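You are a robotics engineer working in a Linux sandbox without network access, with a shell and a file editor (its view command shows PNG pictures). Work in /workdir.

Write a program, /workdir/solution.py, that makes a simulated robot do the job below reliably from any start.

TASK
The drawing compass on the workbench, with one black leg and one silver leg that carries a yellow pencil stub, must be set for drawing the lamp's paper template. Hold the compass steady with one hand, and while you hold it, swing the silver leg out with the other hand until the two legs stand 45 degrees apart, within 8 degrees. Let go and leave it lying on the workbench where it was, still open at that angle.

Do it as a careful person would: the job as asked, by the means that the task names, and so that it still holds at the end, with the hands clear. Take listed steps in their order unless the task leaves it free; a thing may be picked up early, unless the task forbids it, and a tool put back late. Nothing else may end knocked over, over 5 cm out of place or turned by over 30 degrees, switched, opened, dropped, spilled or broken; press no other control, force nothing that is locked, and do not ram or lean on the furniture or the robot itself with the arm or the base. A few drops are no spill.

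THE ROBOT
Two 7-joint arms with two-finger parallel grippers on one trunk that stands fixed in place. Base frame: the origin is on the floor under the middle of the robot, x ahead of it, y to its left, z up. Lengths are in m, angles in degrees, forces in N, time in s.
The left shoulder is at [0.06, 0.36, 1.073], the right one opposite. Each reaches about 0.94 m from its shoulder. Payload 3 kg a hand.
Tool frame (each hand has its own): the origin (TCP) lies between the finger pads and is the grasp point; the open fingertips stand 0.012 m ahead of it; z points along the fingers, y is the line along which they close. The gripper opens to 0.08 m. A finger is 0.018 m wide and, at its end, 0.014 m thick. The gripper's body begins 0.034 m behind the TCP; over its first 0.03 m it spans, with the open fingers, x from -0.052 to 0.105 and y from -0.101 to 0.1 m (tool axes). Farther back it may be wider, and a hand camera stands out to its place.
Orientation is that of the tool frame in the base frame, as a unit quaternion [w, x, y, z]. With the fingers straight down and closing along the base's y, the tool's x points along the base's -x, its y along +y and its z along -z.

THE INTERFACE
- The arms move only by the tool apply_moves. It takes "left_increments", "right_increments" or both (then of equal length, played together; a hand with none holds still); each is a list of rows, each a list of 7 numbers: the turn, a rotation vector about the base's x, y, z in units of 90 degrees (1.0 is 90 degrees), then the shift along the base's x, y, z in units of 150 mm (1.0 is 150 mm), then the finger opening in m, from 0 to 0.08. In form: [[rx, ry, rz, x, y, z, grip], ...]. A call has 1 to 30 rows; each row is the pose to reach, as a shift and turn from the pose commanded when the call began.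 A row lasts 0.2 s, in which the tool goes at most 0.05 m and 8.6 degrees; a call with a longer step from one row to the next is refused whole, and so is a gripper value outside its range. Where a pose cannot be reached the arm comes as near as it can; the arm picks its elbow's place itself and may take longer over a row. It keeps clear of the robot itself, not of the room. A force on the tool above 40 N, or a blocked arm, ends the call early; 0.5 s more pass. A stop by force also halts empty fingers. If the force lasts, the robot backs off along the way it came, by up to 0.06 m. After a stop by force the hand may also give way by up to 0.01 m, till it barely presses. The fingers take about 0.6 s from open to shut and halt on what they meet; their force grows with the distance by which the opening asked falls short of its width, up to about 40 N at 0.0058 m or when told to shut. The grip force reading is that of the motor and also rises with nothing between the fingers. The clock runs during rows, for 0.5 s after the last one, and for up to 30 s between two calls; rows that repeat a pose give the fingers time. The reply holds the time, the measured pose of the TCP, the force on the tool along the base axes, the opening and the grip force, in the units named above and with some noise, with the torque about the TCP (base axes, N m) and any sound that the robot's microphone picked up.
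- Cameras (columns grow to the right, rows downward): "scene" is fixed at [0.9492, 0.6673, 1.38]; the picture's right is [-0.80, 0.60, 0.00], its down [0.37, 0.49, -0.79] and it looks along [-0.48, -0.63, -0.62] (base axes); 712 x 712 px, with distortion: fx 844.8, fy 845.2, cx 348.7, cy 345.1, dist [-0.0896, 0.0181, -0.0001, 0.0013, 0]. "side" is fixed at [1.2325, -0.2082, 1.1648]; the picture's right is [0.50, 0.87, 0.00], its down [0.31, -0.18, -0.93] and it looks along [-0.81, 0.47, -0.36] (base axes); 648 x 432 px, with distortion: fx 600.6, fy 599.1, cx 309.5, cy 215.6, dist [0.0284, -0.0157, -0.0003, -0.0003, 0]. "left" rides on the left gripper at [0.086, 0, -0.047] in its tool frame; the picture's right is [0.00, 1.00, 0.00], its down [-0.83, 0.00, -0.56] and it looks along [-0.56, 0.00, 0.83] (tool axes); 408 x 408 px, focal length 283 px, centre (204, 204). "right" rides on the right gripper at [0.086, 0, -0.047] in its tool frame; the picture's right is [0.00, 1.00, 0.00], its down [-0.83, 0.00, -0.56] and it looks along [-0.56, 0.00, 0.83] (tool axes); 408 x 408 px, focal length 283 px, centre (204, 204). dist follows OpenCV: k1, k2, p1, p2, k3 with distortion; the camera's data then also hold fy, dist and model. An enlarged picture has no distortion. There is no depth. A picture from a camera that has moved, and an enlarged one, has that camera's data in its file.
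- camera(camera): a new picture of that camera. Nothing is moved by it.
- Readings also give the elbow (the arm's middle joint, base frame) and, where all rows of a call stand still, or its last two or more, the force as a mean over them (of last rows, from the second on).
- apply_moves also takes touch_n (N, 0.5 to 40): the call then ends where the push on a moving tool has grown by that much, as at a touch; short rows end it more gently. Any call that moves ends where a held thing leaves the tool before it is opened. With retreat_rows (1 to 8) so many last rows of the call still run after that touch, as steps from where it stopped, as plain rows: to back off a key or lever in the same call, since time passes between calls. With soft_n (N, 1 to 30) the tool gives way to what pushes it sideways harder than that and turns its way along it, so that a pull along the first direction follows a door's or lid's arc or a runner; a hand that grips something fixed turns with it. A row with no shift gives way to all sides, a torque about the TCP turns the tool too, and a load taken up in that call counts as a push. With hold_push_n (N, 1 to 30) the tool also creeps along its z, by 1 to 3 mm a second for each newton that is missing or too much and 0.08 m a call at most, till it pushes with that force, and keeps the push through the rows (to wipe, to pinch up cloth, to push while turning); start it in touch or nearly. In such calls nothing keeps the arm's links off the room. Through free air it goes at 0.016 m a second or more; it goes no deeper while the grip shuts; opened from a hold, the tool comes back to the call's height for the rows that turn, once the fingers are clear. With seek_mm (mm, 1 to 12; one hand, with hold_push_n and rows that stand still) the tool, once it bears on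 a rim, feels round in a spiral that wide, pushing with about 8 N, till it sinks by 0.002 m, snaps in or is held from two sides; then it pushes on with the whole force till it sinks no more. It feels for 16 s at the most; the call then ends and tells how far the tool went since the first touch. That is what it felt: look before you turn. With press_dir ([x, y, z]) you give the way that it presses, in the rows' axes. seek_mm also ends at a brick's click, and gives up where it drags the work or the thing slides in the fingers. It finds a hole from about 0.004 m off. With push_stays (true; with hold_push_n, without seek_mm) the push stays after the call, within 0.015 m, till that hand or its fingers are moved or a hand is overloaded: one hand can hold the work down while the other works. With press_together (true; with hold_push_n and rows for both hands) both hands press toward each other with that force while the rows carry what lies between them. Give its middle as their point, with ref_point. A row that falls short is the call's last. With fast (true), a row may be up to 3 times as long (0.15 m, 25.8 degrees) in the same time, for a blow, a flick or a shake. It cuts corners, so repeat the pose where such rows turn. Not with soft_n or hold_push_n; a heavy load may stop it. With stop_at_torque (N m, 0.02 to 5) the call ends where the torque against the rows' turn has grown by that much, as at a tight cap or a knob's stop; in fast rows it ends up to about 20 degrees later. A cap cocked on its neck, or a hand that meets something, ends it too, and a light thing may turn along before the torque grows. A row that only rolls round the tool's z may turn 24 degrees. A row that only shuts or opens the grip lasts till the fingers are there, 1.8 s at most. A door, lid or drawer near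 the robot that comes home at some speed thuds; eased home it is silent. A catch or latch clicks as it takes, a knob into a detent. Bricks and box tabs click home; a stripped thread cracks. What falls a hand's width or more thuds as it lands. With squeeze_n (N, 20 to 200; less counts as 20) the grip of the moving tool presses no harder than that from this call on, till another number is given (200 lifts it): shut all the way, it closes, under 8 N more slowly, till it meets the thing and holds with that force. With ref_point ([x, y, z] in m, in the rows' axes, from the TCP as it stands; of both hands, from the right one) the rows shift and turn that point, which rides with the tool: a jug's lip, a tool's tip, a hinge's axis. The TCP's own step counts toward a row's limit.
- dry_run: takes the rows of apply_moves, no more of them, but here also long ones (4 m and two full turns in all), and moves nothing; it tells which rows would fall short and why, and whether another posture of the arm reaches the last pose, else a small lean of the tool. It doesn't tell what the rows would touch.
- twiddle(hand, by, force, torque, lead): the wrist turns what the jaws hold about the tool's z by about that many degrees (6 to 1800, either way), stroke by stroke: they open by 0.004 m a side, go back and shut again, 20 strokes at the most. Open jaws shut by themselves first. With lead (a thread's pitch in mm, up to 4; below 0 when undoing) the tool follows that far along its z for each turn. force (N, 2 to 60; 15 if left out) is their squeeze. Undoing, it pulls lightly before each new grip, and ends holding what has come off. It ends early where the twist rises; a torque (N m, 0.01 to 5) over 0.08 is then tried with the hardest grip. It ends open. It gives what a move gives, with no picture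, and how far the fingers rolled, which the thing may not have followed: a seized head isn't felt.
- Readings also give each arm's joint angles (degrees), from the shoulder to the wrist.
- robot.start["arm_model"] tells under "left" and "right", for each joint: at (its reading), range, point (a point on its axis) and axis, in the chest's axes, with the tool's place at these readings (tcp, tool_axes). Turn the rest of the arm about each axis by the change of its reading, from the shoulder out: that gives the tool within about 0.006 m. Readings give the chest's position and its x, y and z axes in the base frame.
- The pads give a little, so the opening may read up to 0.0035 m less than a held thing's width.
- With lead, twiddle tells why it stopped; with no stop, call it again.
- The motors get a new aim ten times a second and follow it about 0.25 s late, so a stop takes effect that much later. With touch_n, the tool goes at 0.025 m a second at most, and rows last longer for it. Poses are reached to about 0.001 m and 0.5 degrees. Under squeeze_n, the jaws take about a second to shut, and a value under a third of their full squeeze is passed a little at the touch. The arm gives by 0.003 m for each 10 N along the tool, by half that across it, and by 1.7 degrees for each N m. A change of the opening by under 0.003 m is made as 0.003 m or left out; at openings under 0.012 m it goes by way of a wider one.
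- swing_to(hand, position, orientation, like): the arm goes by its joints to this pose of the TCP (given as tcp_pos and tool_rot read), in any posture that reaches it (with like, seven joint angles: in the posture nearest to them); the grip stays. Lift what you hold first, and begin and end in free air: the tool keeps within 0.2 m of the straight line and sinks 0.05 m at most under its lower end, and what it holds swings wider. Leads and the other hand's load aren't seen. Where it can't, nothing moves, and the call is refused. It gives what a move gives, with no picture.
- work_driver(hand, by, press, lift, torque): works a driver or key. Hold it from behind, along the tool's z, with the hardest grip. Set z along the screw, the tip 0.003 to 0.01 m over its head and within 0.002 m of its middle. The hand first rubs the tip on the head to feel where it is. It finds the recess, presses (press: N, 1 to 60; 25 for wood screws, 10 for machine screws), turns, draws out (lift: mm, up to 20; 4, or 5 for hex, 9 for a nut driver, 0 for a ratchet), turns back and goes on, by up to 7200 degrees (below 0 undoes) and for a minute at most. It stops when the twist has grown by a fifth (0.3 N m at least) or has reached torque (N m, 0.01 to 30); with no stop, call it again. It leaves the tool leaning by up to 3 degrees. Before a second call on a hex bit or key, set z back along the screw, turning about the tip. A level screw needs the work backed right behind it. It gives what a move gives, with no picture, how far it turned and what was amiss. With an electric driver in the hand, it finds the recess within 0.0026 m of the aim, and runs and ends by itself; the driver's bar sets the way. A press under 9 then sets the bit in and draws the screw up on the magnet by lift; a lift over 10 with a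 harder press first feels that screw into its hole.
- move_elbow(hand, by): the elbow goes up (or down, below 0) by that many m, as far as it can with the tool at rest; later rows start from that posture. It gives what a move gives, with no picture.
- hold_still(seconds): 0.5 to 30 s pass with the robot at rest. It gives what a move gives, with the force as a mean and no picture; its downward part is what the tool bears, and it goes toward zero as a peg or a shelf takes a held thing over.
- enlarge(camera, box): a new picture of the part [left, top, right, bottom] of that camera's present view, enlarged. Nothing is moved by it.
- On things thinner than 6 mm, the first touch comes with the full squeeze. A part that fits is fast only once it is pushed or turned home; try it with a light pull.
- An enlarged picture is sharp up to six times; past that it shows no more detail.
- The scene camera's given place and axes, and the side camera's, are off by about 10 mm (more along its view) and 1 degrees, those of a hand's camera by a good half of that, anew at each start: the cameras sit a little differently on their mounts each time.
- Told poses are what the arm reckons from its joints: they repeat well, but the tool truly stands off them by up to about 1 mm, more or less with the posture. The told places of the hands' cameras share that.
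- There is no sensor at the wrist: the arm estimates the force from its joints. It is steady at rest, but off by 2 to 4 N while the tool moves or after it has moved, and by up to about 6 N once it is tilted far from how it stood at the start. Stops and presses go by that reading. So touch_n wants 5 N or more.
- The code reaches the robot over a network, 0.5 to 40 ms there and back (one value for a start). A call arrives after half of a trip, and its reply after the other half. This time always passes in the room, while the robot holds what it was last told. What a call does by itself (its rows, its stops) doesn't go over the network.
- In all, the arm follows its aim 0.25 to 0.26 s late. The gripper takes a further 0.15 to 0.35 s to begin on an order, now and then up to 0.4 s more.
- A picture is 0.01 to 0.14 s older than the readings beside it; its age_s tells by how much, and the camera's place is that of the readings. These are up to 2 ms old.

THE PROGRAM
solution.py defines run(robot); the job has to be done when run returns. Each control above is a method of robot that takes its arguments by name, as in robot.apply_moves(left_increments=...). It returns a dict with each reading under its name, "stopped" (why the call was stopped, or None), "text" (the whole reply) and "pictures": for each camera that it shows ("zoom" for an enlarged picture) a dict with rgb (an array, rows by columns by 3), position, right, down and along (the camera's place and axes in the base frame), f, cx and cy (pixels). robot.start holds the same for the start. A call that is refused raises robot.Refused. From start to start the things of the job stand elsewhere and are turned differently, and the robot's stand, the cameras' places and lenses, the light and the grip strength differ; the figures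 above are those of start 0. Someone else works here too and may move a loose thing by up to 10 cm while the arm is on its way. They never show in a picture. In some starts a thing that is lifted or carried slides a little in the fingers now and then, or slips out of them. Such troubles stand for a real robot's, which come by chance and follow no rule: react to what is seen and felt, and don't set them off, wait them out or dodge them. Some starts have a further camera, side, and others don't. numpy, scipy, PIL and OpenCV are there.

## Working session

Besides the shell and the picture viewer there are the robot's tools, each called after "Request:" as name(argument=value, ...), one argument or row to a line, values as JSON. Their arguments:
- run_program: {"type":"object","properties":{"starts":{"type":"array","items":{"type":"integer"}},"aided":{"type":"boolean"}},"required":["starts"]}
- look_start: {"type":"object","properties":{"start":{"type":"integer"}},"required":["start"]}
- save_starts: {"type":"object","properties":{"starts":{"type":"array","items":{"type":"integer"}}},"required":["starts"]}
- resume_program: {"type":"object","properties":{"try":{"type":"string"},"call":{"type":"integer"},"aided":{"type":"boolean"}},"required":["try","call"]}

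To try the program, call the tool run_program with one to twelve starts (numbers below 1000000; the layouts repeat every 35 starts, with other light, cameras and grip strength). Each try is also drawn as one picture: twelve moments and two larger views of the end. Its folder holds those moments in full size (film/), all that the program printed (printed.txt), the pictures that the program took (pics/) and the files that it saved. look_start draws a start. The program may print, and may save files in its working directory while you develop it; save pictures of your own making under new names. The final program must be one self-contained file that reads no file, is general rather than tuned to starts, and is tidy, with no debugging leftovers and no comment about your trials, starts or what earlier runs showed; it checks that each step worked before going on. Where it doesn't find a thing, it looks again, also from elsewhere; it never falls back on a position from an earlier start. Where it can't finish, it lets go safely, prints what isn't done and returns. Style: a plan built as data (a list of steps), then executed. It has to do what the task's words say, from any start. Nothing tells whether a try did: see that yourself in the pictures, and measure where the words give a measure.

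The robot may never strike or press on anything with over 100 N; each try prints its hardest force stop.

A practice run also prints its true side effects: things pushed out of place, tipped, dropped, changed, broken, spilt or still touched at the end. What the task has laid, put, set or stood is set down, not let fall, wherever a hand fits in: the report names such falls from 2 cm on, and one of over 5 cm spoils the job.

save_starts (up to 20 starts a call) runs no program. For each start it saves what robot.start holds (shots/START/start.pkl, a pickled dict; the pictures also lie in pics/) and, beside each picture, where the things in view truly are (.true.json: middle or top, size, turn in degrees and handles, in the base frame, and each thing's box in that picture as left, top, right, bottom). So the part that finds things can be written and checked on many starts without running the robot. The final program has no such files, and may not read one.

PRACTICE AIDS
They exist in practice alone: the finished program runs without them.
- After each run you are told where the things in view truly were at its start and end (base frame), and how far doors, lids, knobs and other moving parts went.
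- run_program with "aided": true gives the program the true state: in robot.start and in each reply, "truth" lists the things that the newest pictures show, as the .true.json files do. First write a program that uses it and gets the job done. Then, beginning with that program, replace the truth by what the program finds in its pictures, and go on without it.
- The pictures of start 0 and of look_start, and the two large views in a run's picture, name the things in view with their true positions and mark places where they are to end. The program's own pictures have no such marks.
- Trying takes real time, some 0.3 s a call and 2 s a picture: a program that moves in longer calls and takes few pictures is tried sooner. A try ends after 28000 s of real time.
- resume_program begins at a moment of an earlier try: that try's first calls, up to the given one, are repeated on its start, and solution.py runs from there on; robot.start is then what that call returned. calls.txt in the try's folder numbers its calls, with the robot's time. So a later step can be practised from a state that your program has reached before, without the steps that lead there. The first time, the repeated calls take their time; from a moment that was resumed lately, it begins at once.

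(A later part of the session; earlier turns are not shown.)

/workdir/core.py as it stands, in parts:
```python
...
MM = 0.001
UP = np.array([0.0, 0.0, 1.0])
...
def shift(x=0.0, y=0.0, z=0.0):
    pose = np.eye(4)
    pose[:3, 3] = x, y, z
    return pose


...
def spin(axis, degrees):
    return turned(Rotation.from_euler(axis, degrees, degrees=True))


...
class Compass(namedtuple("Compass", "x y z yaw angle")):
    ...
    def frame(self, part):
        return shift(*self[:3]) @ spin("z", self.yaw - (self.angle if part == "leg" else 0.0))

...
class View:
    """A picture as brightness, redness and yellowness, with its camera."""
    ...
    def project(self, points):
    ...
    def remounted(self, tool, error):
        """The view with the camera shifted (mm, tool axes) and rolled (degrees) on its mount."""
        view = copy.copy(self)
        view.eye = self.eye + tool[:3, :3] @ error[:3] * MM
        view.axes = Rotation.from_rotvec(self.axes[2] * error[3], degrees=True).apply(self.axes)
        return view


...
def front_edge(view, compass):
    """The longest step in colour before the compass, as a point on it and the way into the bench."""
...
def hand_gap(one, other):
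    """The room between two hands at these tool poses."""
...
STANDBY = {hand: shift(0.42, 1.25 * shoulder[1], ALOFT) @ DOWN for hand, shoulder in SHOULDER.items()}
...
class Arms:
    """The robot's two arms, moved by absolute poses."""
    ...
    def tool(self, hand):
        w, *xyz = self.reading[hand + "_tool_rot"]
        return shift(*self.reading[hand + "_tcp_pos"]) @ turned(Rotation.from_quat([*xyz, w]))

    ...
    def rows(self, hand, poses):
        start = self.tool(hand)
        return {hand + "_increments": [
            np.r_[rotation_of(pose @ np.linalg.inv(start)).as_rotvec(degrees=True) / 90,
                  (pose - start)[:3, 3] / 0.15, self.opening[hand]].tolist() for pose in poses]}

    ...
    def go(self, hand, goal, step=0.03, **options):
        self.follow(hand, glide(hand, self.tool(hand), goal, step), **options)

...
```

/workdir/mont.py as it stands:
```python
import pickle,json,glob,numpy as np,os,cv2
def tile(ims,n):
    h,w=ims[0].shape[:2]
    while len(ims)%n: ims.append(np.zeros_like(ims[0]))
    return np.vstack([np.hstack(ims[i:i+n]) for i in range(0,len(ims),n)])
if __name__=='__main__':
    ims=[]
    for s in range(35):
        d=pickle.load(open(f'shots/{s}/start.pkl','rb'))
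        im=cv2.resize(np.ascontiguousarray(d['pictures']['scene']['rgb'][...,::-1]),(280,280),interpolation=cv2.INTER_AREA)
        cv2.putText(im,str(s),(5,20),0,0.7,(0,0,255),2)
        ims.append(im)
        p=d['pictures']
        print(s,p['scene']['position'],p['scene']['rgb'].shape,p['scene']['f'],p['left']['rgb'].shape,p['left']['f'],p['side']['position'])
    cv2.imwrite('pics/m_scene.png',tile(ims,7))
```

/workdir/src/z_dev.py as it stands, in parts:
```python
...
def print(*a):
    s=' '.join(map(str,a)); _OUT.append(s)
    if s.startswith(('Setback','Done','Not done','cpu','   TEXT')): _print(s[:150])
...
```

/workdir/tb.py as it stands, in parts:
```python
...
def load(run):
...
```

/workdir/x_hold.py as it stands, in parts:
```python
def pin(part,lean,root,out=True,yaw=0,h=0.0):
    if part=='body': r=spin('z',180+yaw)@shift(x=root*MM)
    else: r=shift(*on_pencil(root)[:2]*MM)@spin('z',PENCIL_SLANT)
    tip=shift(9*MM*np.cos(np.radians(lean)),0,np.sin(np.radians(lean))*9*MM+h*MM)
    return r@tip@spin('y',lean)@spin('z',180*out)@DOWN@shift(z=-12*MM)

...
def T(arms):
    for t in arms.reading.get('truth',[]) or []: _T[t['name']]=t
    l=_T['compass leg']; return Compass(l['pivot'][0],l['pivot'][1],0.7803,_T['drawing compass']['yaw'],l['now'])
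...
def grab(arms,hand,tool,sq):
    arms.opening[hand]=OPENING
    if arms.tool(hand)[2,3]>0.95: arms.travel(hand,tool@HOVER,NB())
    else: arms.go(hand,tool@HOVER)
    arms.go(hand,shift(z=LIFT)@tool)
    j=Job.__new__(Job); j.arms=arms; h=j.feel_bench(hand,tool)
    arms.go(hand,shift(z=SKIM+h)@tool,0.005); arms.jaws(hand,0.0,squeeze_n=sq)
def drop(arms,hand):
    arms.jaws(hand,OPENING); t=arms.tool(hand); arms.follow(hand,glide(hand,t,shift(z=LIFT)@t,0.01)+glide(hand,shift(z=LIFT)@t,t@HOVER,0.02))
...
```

```bash
cd /workdir && sed -n 39,52p runs/010_start3/dev.txt | cut -c1-230; python - <<'E'
import sys
from core import *
from tb import load
from mont import tile
D=[d for d in load('010_start3') if 'hand' in d]
S=[d for d in D if d['width']>0.05][:9]; H=[d for d in D if d['width']<0.05][:6]
ims=[]
for k in (2,5,8):
    d=S[k]; V=[View(x['pic']).remounted(x['tool'],d['error']) for x in S[k-2:k+1][::-1]]
    c=d['truth']._replace(z=0.776); e,n=front_edge(V[-1],c); print(e,n)
    ims.append(S[k-2]['pic']['rgb'][...,::-1].copy())
    a,b=(V[-1].project(e+t*np.cross(n,UP)) for t in (-.3,.3)); cv2.line(ims[-1],tuple(a.astype(int)),tuple(b.astype(int)),(0,255,0),1)
ims+=[d['pic']['rgb'][...,::-1] for d in H[:5]]
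cv2.imwrite('pics/z.png',tile(ims,4))
E
```

```text
    feel -inf
    shut 0.0053
  take l:body:out14 t=212.7 w=0.0053,0.006 g=39.3,24.3 Mz=0.08,-0.06 true=(0.821 0.031 -88 12) err=[-4.7, -0.9, 8.3, -0.2, -1.1]
   stopped: stopped in row 11 (left hand): the held thing left the tool; the commanded pose is now the measured one
Setback: the right hand didn't arrive (stopped in row 11 (left hand): the held thing left the tool; the commanded pose is now the measured one).
retreat [('leave', 'left'), ('slide', 'r:leg:out19', '(0.865 0.035 272 26)'), ('leave', 'right')]
  leave left t=224.8 w=0.015,0.006 g=0.0,23.8 Mz=-0.06,-0.02 true=(0.805 0.031 -102 12) err=[-6.0, 0.8, 8.3, 13.8, 13.7]
  slide r:leg:out19 (0.865 0.035 272 26) t=227.3 w=0.015,0.006 g=0.1,20.7 Mz=0.01,-0.12 true=(0.822 -0.035 -96 12) err=[-74.1, 28.4, 8.3, 7.8, 13.7]
   TEXT ['heard: thud, thud']
  leave right t=238.3 w=0.015,0.015 g=0.0,0.0 Mz=0.02,-0.08 true=(0.757 -0.342 -42 7) err=[-157.1, 389.7, 0.3, -46.2, 18.5]
    fit 1 score 0.44 guess [-23.3, 152.9, -13.7, -174.1, 52.5] -> [-18.7, 153.0, -16.1, -179.4, 46.4]
    fit 1 score 0.39 guess [-52.7, 192.2, -19.7, -175.5, 50.3] -> [-58.8, 196.3, -13.5, 179.8, 45.7]
    fit 1 score 0.58 guess [-133.4, 288.5, -21.1, 131.1, -3.2] -> [-132.4, 285.9, -17.2, 130.6, -4.6]
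survey (0.813 0.045 89 3) err [-132.4, 285.9, -17.2, 130.6, -4.6] edge 0.769 0.0 inside 0.05 things 8049 t 349.6
[ 0.83191502 -0.02018006  0.776     ] [1. 0. 0.]
[ 0.8321953  -0.01442942  0.776     ] [1. 0. 0.]
[0.81708562 0.00502059 0.776     ] [1. 0. 0.]
```

View /workdir/pics/z.png

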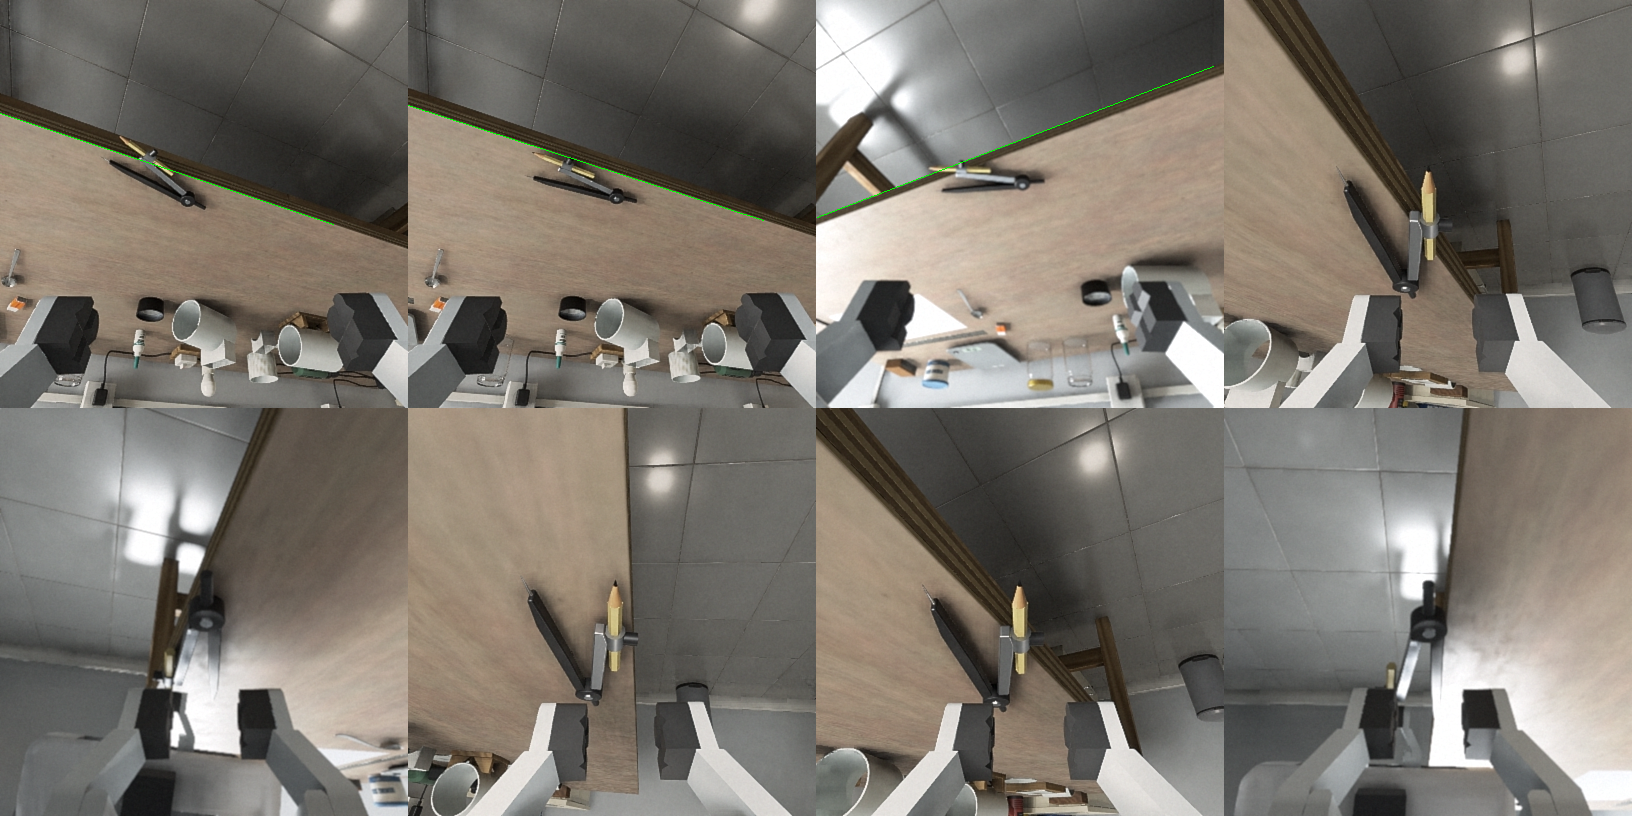

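```bash
cd /workdir && cat > x_gap.py <<'E'

def run(robot):
    arms=Arms(robot); c=T(arms); arms.go('right',STANDBY['right'])
    for hl,ml in ((14,19),(8,19),(19,14)):
        c=T(arms); grab(arms,'left',c.frame('body')@pin('body',hl,9.3),200); c=T(arms)
        grab(arms,'right',c.frame('leg')@pin('leg',ml,99),200)
        held=np.linalg.solve(c.frame('leg'),arms.tool('right')); out=[]
        for a,lead,push in [(48,0,0),(48,0,5),(48,5,5),(52,0,7),(52,7,7),(56,0,9),(60,0,9),(56,9,9),(60,9,9),(70,9,9)]:
            P=lambda a,k: c._replace(angle=a).frame('leg')@shift(-push*MM*k)@shift(*held[:3,3])@spin('z',-lead*k)@shift(*-held[:3,3])@held
            r=robot.dry_run(**arms.rows('right',[P(x,k) for x,k in zip(np.linspace(12,a,8),np.linspace(0,1,8))][1:]))
            out.append('%d/%d/%d:%d%s'%(a,lead,push,hand_gap(arms.tool('left'),P(a,1))*1e3,' SHORT' if 'would fall short' in r['text'] else ''))
        print(hl,ml,*out,sep='  ')
        drop(arms,'right'); drop(arms,'left')
    print(r['text'][:500])
E
cat core.py x_hold.py x_gap.py > solution.py
```

```text
(no output)
```

Request:
run_program(
  starts=[5,29],
  aided=true,
)

```text
start 5: the program ran to its end; ended at 95 s after 85 calls; force stops 0; side effects: none; picture: runs/013_start5/film.png
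truly, at the start (base frame, m): drawing compass middle [0.678, 0.147, 0.786], turned -52.0 degrees; compass leg middle [0.668, 0.121, 0.786], turned to 12.0 degrees (shut 0.0, open 75.0)
truly, at the end (base frame, m): drawing compass middle [0.68, 0.143, 0.786], turned -52.0 degrees; compass leg middle [0.669, 0.116, 0.786], turned to 12.1 degrees (shut 0.0, open 75.0); small powder cup middle [1.023, 0.228, 0.796], turned -90.0 degrees; pipe lamp body middle [1.008, 0.36, 0.836], turned -114.0 degrees
truly, parts that move: compass leg turns from 0 (shut) to 75 (open) degrees: 12 at the start, 12 to 12.1 on the way, 12.1 at the end
14  19  48/0/0:33  48/0/5:28  48/5/5:23  52/0/7:21  52/7/7:14  56/0/9:14  60/0/9:9  56/9/9:6  60/9/9:3  70/9/9:0
8  19  48/0/0:26  48/0/5:21  48/5/5:16  52/0/7:14  52/7/7:8  56/0/9:8  60/0/9:4  56/9/9:3  60/9/9:0  70/9/9:0
19  14  48/0/0:30  48/0/5:25  48/5/5:20  52/0/7:18  52/7/7:10  56/0/9:10  60/0/9:5  56/9/9:1  60/9/9:0  70/9/9:0
every row is in reach

start 29: the program ran to its end; ended at 96 s after 85 calls; force stops 0; side effects: none; picture: runs/013_start29/film.png
truly, at the start (base frame, m): drawing compass middle [0.777, -0.017, 0.786], turned -97.0 degrees; compass leg middle [0.751, -0.029, 0.786], turned to 12.0 degrees (shut 0.0, open 75.0); pipe lamp body middle [0.958, 0.31, 0.836], turned -114.0 degrees
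truly, at the end (base frame, m): drawing compass middle [0.783, -0.023, 0.786], turned -98.0 degrees; compass leg middle [0.756, -0.033, 0.786], turned to 12.6 degrees (shut 0.0, open 75.0); small powder cup middle [0.973, 0.178, 0.796], turned -90.0 degrees; teaspoon middle [0.93, -0.115, 0.787], turned -8.0 degrees; pipe lamp body middle [0.958, 0.31, 0.836], turned -114.0 degrees; paper sheet middle [0.955, -0.35, 0.78], its own corners [[0.847, -0.204, 0.78], [0.853, -0.5, 0.78], [1.062, -0.497, 0.78], [1.057, -0.2, 0.78]], 100% lying open; instant glue bottle middle [1.15, 0.2, 0.823], turned -90.0 degrees
truly, parts that move: compass leg turns from 0 (shut) to 75 (open) degrees: 12 at the start, 12 to 12.7 on the way, 12.6 at the end
14  19  48/0/0:33  48/0/5:28  48/5/5:22  52/0/7:20  52/7/7:13  56/0/9:13  60/0/9:9  56/9/9:5  60/9/9:3  70/9/9:0 SHORT
8  19  48/0/0:27  48/0/5:24  48/5/5:19  52/0/7:17  52/7/7:10  56/0/9:11  60/0/9:5 SHORT  56/9/9:5 SHORT  60/9/9:2 SHORT  70/9/9:0 SHORT
19  14  48/0/0:30  48/0/5:25  48/5/5:19  52/0/7:17  52/7/7:9  56/0/9:10  60/0/9:4  56/9/9:0  60/9/9:0  70/9/9:0 SHORT
right hand would fall short: row 7 (row 7: the arm would meet the other arm; short by 0.018 m and 12.0 degrees; no clear posture reaches the last pose from here; it does with the tool turned by [14.0, 2.0, 4.0] degrees about the base axes)
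```

```bash
cd /workdir && cat mk.sh && wc -l src/*.py && cat src/a_head.py
```

```text
cd /workdir/src; cat a_head.py b_vision.py c_plan.py d_job.py > ../core.py
if [ "$1" = final ]; then cp ../core.py ../solution.py; else cat ../core.py z_dev.py > ../solution.py; fi
  146 src/a_head.py
  325 src/b_vision.py
  278 src/c_plan.py
  366 src/d_job.py
   63 src/z_dev.py
 1178 total
"""Open a drawing compass to 45 degrees with two hands.

One hand pinches the stem behind the hub and holds it still; the other pinches
the pencil on the silver leg and swings it about the hinge. Where both hands
can't get at the compass as it lies, the first one slides it over the bench to
where they can, and the last one slides it back.

The work goes in rounds: look, build a list of steps, carry them out. A step
that fails ends the round with both hands clear, and the next round looks anew.
Lengths are in m, angles in degrees; poses are 4 x 4 matrices in the base frame.
"""
import copy
import itertools
from collections import namedtuple

import cv2
import numpy as np
from scipy.ndimage import distance_transform_edt, map_coordinates
from scipy.spatial.transform import Rotation

GOAL = 45.0
MM = 0.001
UP = np.array([0.0, 0.0, 1.0])
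SHOULDER = {"left": np.array([0.06, 0.36, 1.073]), "right": np.array([0.06, -0.36, 1.073])}
OTHER = {"left": "right", "right": "left"}


class Setback(Exception):
    """A step didn't work out."""


# ---------------------------------------------------------------- geometry

def shift(x=0.0, y=0.0, z=0.0):
    pose = np.eye(4)
    pose[:3, 3] = x, y, z
    return pose


def turned(rotation):
    pose = np.eye(4)
    pose[:3, :3] = rotation.as_matrix()
    return pose


def spin(axis, degrees):
    return turned(Rotation.from_euler(axis, degrees, degrees=True))


def rotation_of(pose):
    return Rotation.from_matrix(pose[:3, :3])


def moved(pose, points):
    """Points given in a pose's frame (or in those of many poses), in the outer frame."""
    return points @ pose[..., :3, :3].swapaxes(-1, -2) + pose[..., None, :3, 3]


def wrap(degrees):
    return (degrees + 180) % 360 - 180


def norm(vectors):
    return np.linalg.norm(vectors, axis=-1)


# ------------------------------------------------------------- the compass

def rod(start, end, radius, end_radius=None, sides=12):
    start, end = np.array(start, float), np.array(end, float)
    axis = (end - start) / norm(end - start)
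    across = np.cross(axis, UP) if abs(axis[2]) < 0.9 else np.array([1.0, 0.0, 0.0])
    around = np.arange(sides) * 2 * np.pi / sides
    ring = np.outer(np.cos(around), across) + np.outer(np.sin(around), np.cross(axis, across))
    return np.vstack([start + radius * ring, end + (end_radius or radius) * ring]) * MM


def bar(corners):
    return np.array([(x, y, z) for x, y in corners for z in (2.7, 9.9)]) * MM


PENCIL_SLANT = 4.9


def on_pencil(x, outward=0.0):
    """The point of the pencil's axis at x along the silver leg, in mm."""
    slope = np.tan(np.radians(PENCIL_SLANT))
    return np.array([x + outward * slope, -16.4 + slope * (x - 46) - outward, 6.0])


# Convex pieces as (part, look, corners). Each part has its origin on the bench
# under the hinge, and x along its leg; the "body" is the one with the black leg.
PIECES = [
    ("body", "dark", rod((0, 0, 0), (0, 0, 11.6), 10.6, sides=24)),
    ("body", "dark", rod((-31.6, 0, 6), (-8, 0, 6), 2.9)),
    ("body", "dark", bar([(5, 0.5), (5, 8.8), (98.6, 8.8), (98.6, 2.7), (120.6, 3.9), (120.6, 5.8)])),
    ("leg", "silver", bar([(12.5, -1), (12.5, -9), (93.8, -9.8), (93.8, -1.2)])),
    ("leg", "yellow", rod(on_pencil(47.7), on_pencil(115.2), 3.9)),
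    ("leg", "wood", rod(on_pencil(115.2), on_pencil(129.2), 3.9, 0.3)),
    ("leg", "silver", rod(on_pencil(79.4), on_pencil(93.3), 5.8)),
    ("leg", "dark", rod(on_pencil(85.8), on_pencil(85.8, 12.8), 3.6)),
]
SKELETON = {
    "body": np.linspace((-30, 0, 6), (135, 5, 6), 23) * MM,
    "leg": np.vstack([np.linspace((10, -5, 6), (90, -5, 6), 11),
                      np.linspace(on_pencil(48), on_pencil(130), 11), on_pencil(86, 12)]) * MM,
}
MIDDLE = 51.5 * MM
MASSES = {"body": (0.53, (0.029, 0.002, 0.0)), "leg": (0.47, (0.067, -0.011, 0.0))}


class Compass(namedtuple("Compass", "x y z yaw angle")):
    """The hinge's place on the bench, the black leg's heading and the opening."""

    def frame(self, part):
        return shift(*self[:3]) @ spin("z", self.yaw - (self.angle if part == "leg" else 0.0))

    def points(self, points, on_leg):
        return np.where(on_leg[:, None], moved(self.frame("leg"), points), moved(self.frame("body"), points))

    def skeleton(self):
        return np.vstack([moved(self.frame(part), points) for part, points in SKELETON.items()])

    def middle(self):
        return (self.frame("body") @ (MIDDLE, 0, 0, 1))[:3]

    def balance_point(self):
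        return sum(mass * self.frame(part) @ (*at, 1) for part, (mass, at) in MASSES.items())[:3]

    def slid(self, dx, dy, turn):
        """Shifted, and turned about its middle."""
        yaw = np.radians(self.yaw + turn)
        x, y, _ = self.middle() + (dx - MIDDLE * np.cos(yaw), dy - MIDDLE * np.sin(yaw), 0)
        return self._replace(x=x, y=y, yaw=self.yaw + turn)

    def offset(self, other):
        """How far the other one's middle lies away, and by how much it is turned."""
        return norm((other.middle() - self.middle())[:2]), abs(wrap(other.yaw - self.yaw))

    def way_to(self, other, count):
        """So many stages of the motion to the other one, both ends included."""
        dx, dy, _ = other.middle() - self.middle()
        return [self.slid(t * dx, t * dy, t * wrap(other.yaw - self.yaw))
                ._replace(angle=self.angle + t * (other.angle - self.angle))
                for t in np.linspace(0, 1, count)]
```

```bash
cd /workdir && cat src/b_vision.py
```

```text
# ---------------------------------------------------------------- pictures

class View:
    """A picture as brightness, redness and yellowness, with its camera."""

    def __init__(self, picture):
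        self.eye = np.array(picture["position"], float)
        self.axes = np.array([picture["right"], picture["down"], picture["along"]], float)
        self.focal = np.array([picture["f"], picture.get("fy", picture["f"])])
        self.centre = np.array([picture["cx"], picture["cy"]]) - 0.5
        self.dist = picture.get("dist")
        r, g, b = np.moveaxis(cv2.GaussianBlur(np.asarray(picture["rgb"], np.float32), (0, 0), 0.8), -1, 0)
        total = r + g + b + 45
        self.light, self.red, self.yellow = np.log(total), (r - b) / total, (2 * g - r - b) / total
        self.size = np.array(total.shape[::-1])
        self.blinds = []

    def project(self, points):
        seen = (points - self.eye) @ self.axes.T
        x, y = np.moveaxis(seen[..., :2] / np.maximum(seen[..., 2:], MM), -1, 0)
        if self.dist is not None:
            k1, k2, p1, p2, k3 = self.dist
            r = np.minimum(x * x + y * y, 1.0)
            gain = 1 + k1 * r + k2 * r ** 2 + k3 * r ** 3
            x, y = (x * gain + 2 * p1 * x * y + p2 * (r + 2 * x * x),
                    y * gain + 2 * p2 * x * y + p1 * (r + 2 * y * y))
        return np.stack([x, y], -1) * self.focal + self.centre

    def on_level(self, pixels, z):
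        """Where the rays of these pixels meet the height z (hand cameras only)."""
        rays = (pixels - self.centre) / self.focal @ self.axes[:2] + self.axes[2]
        return self.eye + rays * ((z - self.eye[2]) / rays[..., 2])[..., None]

    def covers(self, pixels):
        return np.all((pixels >= 3) & (pixels < self.size - 4), -1)

    def sees(self, points):
        """Which points are in the picture and not behind one of its blinds (pose, box corners)."""
        free = self.covers(self.project(points))
        for pose, low, high in self.blinds:
            eye = moved(np.linalg.inv(pose), self.eye[None])
            rays = moved(np.linalg.inv(pose), points)[:, None] - eye + 1e-9
            a, b = (low - eye) / rays, (high - eye) / rays
            enter, leave = np.minimum(a, b).max(-1), np.maximum(a, b).min(-1)
            free &= ~((enter < np.minimum(leave, 1)) & (leave > 0)).any(-1)
        return free

    def pixels_per_mm(self, points):
        return self.focal[0] * MM / norm(points - self.eye)

    def from_above(self, image, points):
        pixels = self.project(points).astype(np.float32)
        return cv2.remap(image, pixels, None, cv2.INTER_LINEAR, borderMode=cv2.BORDER_REPLICATE), self.covers(pixels)

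    def remounted(self, tool, error):
        """The view with the camera shifted (mm, tool axes) and rolled (degrees) on its mount."""
        view = copy.copy(self)
        view.eye = self.eye + tool[:3, :3] @ error[:3] * MM
        view.axes = Rotation.from_rotvec(self.axes[2] * error[3], degrees=True).apply(self.axes)
        return view


def sample(image, pixels):
    return map_coordinates(image, [pixels[..., 1], pixels[..., 0]], order=1, mode="nearest")


def grid(centre, half, cell):
    steps = np.arange(-half, half + cell / 2, cell)
    return np.stack([*np.meshgrid(steps, steps, indexing="ij"), np.zeros((len(steps),) * 2)], -1) + centre


def steepest_rise(profiles, steps):
    """Where each profile rises most, the middle being preferred, and by how much."""
    rise, at = profiles[:, 4:] - profiles[:, :-4], steps[2:-2]
    peak = np.argmax(rise * np.exp(-0.5 * (at / at[-1]) ** 2), 1).clip(1, len(at) - 2)
    before, top, after = (rise[np.arange(len(peak)), peak + k] for k in (-1, 0, 1))
    between = np.clip(0.5 * (before - after) / np.minimum(before - 2 * top + after, -1e-9), -1, 1)
    return at[peak] + between * (at[1] - at[0]), top


def robust_step(slopes, misses, weights, tolerance, stiffness, pull):
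    """The least-squares step that explains the misses, little heeding outliers, with a prior."""
    step = np.zeros(slopes.shape[1])
    for _ in range(6):
        trust = weights / (1 + ((misses - slopes @ step) / tolerance) ** 2)
        step = np.linalg.solve(slopes.T @ (slopes * trust[:, None]) + np.diag(stiffness),
                               slopes.T @ (trust * misses) + stiffness * pull)
    return step


# Edges of a dark finger pad (x, y, z in mm, in the tool frame with the jaws shut),
# each with the direction in the picture in which it gets brighter.
PAD = np.array(
    [(6.45, y, 11.7, 0, -1) for y in (2, 3.5, 5, 6.5, 8)]
    + [(-10.95, y, -3.75, 0, 1) for y in (2, 3.5, 5)]
    + [(x, y, 12.05, -1, 0) for x, y in ((4.05, -0.6), (2.55, -0.5), (1.05, 0), (-4.95, -0.45), (-6.45, -0.3), (-7.95, 0))]
    + [(-10.95, 0.4, z, -1, 0) for z in (9.6, 8.1, 0.1, -1.9)])
PAD_NORMALS = np.vstack([PAD[:, 3:], PAD[:, 3:] * (-1, 1)])


class Mount:
    """How a hand's camera truly sits, judged by where it sees that hand's finger pads."""

    SHIFTS = np.array(list(itertools.product(np.arange(-20.0, 21.0), repeat=3)))

    def __init__(self):
        self.votes, self.shots, self.error = 0.0, [], np.zeros(4)

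    def learn(self, view, tool, width):
        pad = PAD[:, :3] * MM + (0, width / 2, 0)
        pads = moved(tool, np.vstack([pad, pad * (1, -1, 1)]))
        across = PAD_NORMALS * view.pixels_per_mm(pads.mean(0))
        pixels = view.project(pads - (self.SHIFTS @ tool[:3, :3].T * MM)[:, None])
        rise = sample(view.light, pixels + across) - sample(view.light, pixels - across)
        self.votes += (np.clip(rise, -0.3, 0.3) * view.covers(pixels)).mean(1)
        self.shots.append((view, tool, pads, across))
        self.error = np.append(self.SHIFTS[self.votes.argmax()], 0)
        for reach in (1.6, 1.2, 0.8):
            slopes, misses, weights = map(np.concatenate, zip(*(self.compare(*shot, reach) for shot in self.shots)))
            self.error += robust_step(slopes, misses, weights, 0.3 * reach, np.array([1e-3, 1e-3, 1e-3, 0.1]), 0)

    def compare(self, view, tool, pads, across, reach):
        pixels = view.remounted(tool, self.error).project(pads)
        steps = np.arange(-reach - 0.4, reach + 0.41, 0.2)
        misses, rise = steepest_rise(np.exp(sample(view.light, pixels[:, None] + steps[:, None] * across[:, None]) / 2), steps)
        slopes = [((view.remounted(tool, self.error + nudge).project(pads) - pixels) * across).sum(1) / norm(across) ** 2
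                  for nudge in np.eye(4)]
        return np.transpose(slopes), misses, np.clip(rise / 1.5, 0, 1) * view.covers(pixels)


# ----------------------------------------------------- finding the compass

CELL = 2.5 * MM
TURN = 4


def stencils(pieces):
    """For each heading: the pieces from above, less a ring round them."""
    made = []
    for yaw in range(0, 360, TURN):
        fine = np.zeros((500, 500), np.uint8)
        for corners in pieces:
            flat = moved(spin("z", yaw), corners)[:, 1::-1] / CELL * 4 + 249.5
            cv2.fillConvexPoly(fine, cv2.convexHull(flat.round().astype(np.int32)), 255)
        shape = cv2.resize(fine, (125, 125), interpolation=cv2.INTER_AREA).astype(np.float32)
        ring = cv2.dilate(shape, np.ones((9, 9))) - cv2.dilate(shape, np.ones((5, 5)))
        made.append(shape / shape.sum() - 0.7 * ring / ring.sum())
    return made


BODY_STENCILS = stencils([corners for part, _, corners in PIECES if part == "body"])
PENCIL_STENCILS = stencils([corners for _, look, corners in PIECES if look == "yellow"])


def search(view, centre, half):
    """The best match of a dark body and a yellow pencil on the level of centre, as (score, compass)."""
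    def matches(image, floor, span, full, shapes):
        flat, seen = view.from_above(image, points)
        flat = np.clip((flat - floor) / span * 255, 0, 255).astype(np.uint8)
        contrast = (flat.astype(np.float32) - cv2.medianBlur(flat, 27)) * span / 255
        marks = np.clip(contrast / full, 0, 1) * seen
        return np.maximum([cv2.filter2D(marks, -1, shape, borderType=cv2.BORDER_CONSTANT) for shape in shapes], 0)

    points = grid(centre + 6 * MM * UP, half, CELL)
    body = matches(view.light, 3.5, 3.5, -0.6, BODY_STENCILS)
    pencil = matches(view.yellow, -0.2, 0.5, 0.06, PENCIL_STENCILS)
    openings = np.arange(80 // TURN)
    score = pencil.copy()
    for opening in openings[1:]:
        np.maximum(score, np.roll(pencil, opening, 0), out=score)
    score *= body
    heading, i, j = np.unravel_index(score.argmax(), score.shape)
    angle = TURN * pencil[heading - openings, i, j].argmax()
    return score.max(), Compass(*points[i, j, :2], centre[2], float(TURN * heading), float(angle))


Outline = namedtuple("Outline", "points on_leg normals looks")


def outline(view, compass):
    """Points every 2 mm along the compass's outline as the view shows it, each in its part's frame."""
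    hulls = []
    for part, _, corners in PIECES:
        pixels = view.project(moved(compass.frame(part), corners)).astype(np.float32)
        order = cv2.convexHull(pixels, returnPoints=False)[:, 0]
        hulls.append((corners[order], pixels[order]))
    scale = view.pixels_per_mm(compass.middle())
    rows = []
    for (part, look, _), (corners, pixels) in zip(PIECES, hulls):
        others = [other for _, other in hulls if other is not pixels]
        for i in range(len(corners) * (look != "wood")):
            side = pixels[i] - pixels[i - 1]
            count = int(norm(corners[i] - corners[i - 1]).clip(0, norm(side) / scale * MM) / (2 * MM) + 0.6)
            normal = np.array([side[1], -side[0]]) / (norm(side) + 1e-9)
            normal *= np.sign(normal @ (pixels[i] - pixels.mean(0)))
            for t in (np.arange(count) + 0.5) / max(count, 1):
                beside = (pixels[i - 1] + t * side + 0.7 * scale * normal).tolist()
                if all(cv2.pointPolygonTest(other, beside, True) < -0.6 * scale for other in others):
                    rows.append((corners[i - 1] + t * (corners[i] - corners[i - 1]), part == "leg", normal, look))
    return Outline(*map(np.array, zip(*rows)))


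STEP = np.array([MM, MM, MM, 0.5, 0.5])
Match = namedtuple("Match", "slopes misses weights looks")


def match(view, compass, reach):
    """How far (mm) the edges in the view lie off the compass's outline, and how a STEP would change that."""
    line = outline(view, compass)
    points = compass.points(line.points, line.on_leg)
    pixels, scale = view.project(points), view.pixels_per_mm(points)
    spacing = max(0.35, 0.6 / scale.mean())
    steps = np.arange(-int(reach / spacing) - 3, int(reach / spacing) + 4) * spacing
    across = pixels[:, None] + steps[:, None] * (line.normals * scale[:, None])[:, None]
    light, red, yellow = (sample(image, across) for image in (view.light, view.red, view.yellow))
    looks = line.looks[:, None]
    profiles = np.select([looks == "dark", looks == "yellow"], [light / 0.15 + red / 0.06, -yellow / 0.02], red / 0.02)
    misses, rise = steepest_rise(profiles, steps)
    slopes = [((view.project(Compass(*(compass + nudge)).points(line.points, line.on_leg)) - pixels) * line.normals).sum(1) / scale
              for nudge in np.diag(STEP)]
    seen = view.sees(points)
    return Match(np.transpose(slopes)[seen], misses[seen], np.clip(rise, 0, 1)[seen], line.looks[seen])


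def fit(views, guess, doubt):
    """Fit the outline to the views; doubt tells how far each figure of the guess may be off.

    Returns the share of the outline that is borne out, and the compass.
    """
    def matches(compass, reach):
        return Match(*map(np.concatenate, zip(*(match(view, compass, reach) for view in views))))

    def settle(compass):
        for reach in (7, 5, 3.5, 2.5, 1.5, 1.2):
            slopes, misses, weights, looks = matches(compass, reach)
            step = robust_step(slopes, misses, weights * np.where(looks == "silver", 0.4, 1), 0.3 * reach,
                               (STEP / doubt) ** 2, np.subtract(guess, compass) / STEP)
            compass = Compass(*(compass + step * STEP))
        _, misses, weights, looks = matches(compass, 2.5)
        hits = (np.abs(misses) < 1) & (weights > 0.6)
        return np.mean([hits[looks == look].sum() / max(30, np.sum(looks == look)) for look in ("dark", "yellow")]), compass

    return max(settle(guess._replace(yaw=guess.yaw + turn, angle=guess.angle + turn)) for turn in (0, -4, 4, -8, 8, 13))


# --------------------------------------------------------------- the bench

def front_edge(view, compass):
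    """The longest step in colour before the compass, as a point on it and the way into the bench."""
    best = 0.0, compass.middle() - (0.3, 0, 0), np.array([1.0, 0.0, 0.0])
    for slant in np.arange(-15, 15.1, 1.5):
        pose = shift(*compass.middle()) @ spin("z", slant)
        points = moved(pose, grid(np.zeros(3), 0.3, CELL)[:130])
        (light, seen), (red, _) = (view.from_above(image, points) for image in (view.light, view.red))
        seen = seen[4:] & seen[:-4]
        for row in np.flatnonzero(seen.sum(1) > 60):
            strength = sum(abs(np.median((image[row + 4] - image[row])[seen[row]])) / unit
                           for image, unit in ((light, 0.3), (red, 0.04)))
            if strength > max(best[0], 0.7):
                best = strength, points[row + 2, 120], pose[:3, 0]
    return best[1:]


def relief(views, level):
    """Points on the edges that the first view shows, their heights found by matching the other views.

    Edges are changes of colour and sharp changes of brightness, which leaves shadows out.
    """
    def marks(view):
        return np.dstack([view.light - cv2.GaussianBlur(view.light, (0, 0), 2), 5 * cv2.GaussianBlur(view.red, (0, 0), 0.7)])

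    def slopes(image):
        return np.dstack([cv2.Sobel(image, -1, 1, 0), cv2.Sobel(image, -1, 0, 1)]) / 8

    def patch(vectors):
        return cv2.blur(np.abs(vectors).sum(-1), (7, 7))

    first, *others = views
    pixels = np.dstack(np.meshgrid(*map(np.arange, first.size)))
    own = slopes(marks(first))
    heights = level + np.arange(-0.004, 0.17, 0.004)
    misfit = np.zeros((len(heights), *first.light.shape), np.float32)
    for other in others:
        image = marks(other)
        for k, z in enumerate(heights):
            warped, seen = other.from_above(image, first.on_level(pixels, z))
            theirs = slopes(warped)
            misfit[k] += np.where(seen, patch(own - theirs) / (patch(own) + patch(theirs) + 1e-6), 1) / len(others)
    sure = (norm(own) > max(0.035, 4 * np.median(norm(own)))) & (misfit.min(0) < 0.36)
    sure &= cv2.blur(sure.astype(np.float32), (15, 15)) > 0.1
    return first.on_level(pixels[sure], heights[misfit.argmin(0)[sure]])


class Bench:
    """The bench round the compass: its front edge, and the room beside what else is on it."""

    CELL, HALF, LAYER = 0.005, 0.5, 0.02

    def __init__(self, views, compass):
        self.edge, self.inward = front_edge(views[-1], compass)
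        self.corner = compass.middle() - (self.HALF, self.HALF, 0)
        things = relief(views, compass.z)
        own = norm(things[:, None] - compass.skeleton()).min(1, initial=1.0) < 0.02
        self.things = things[~own & (self.inside(things) > 0.015)]
        layer, i, j = self.cells(self.things + 0.015 * UP)
        tops = np.full((int(2 * self.HALF / self.CELL),) * 2, -1)
        tops[0, 0] = 10
        np.maximum.at(tops, (i, j), layer)
        self.room = np.array([distance_transform_edt(tops < k) * self.CELL for k in range(11)])

    def cells(self, points):
        i, j, layer = np.moveaxis((points - self.corner) / (self.CELL, self.CELL, self.LAYER), -1, 0).astype(int)
        last = int(2 * self.HALF / self.CELL) - 1
        return layer.clip(0, 10), i.clip(0, last), j.clip(0, last)

    def inside(self, points):
        return (points - self.edge) @ self.inward

    def crowding(self, points):
        """A cost for a set of points (or each of many) that comes close to other things."""
        cells = self.cells(points)
        wanted = np.where(cells[0] > 0, 0.03, 0.012)
        return 10 * np.maximum(wanted - self.room[cells], 0).max(-1) / MM
```

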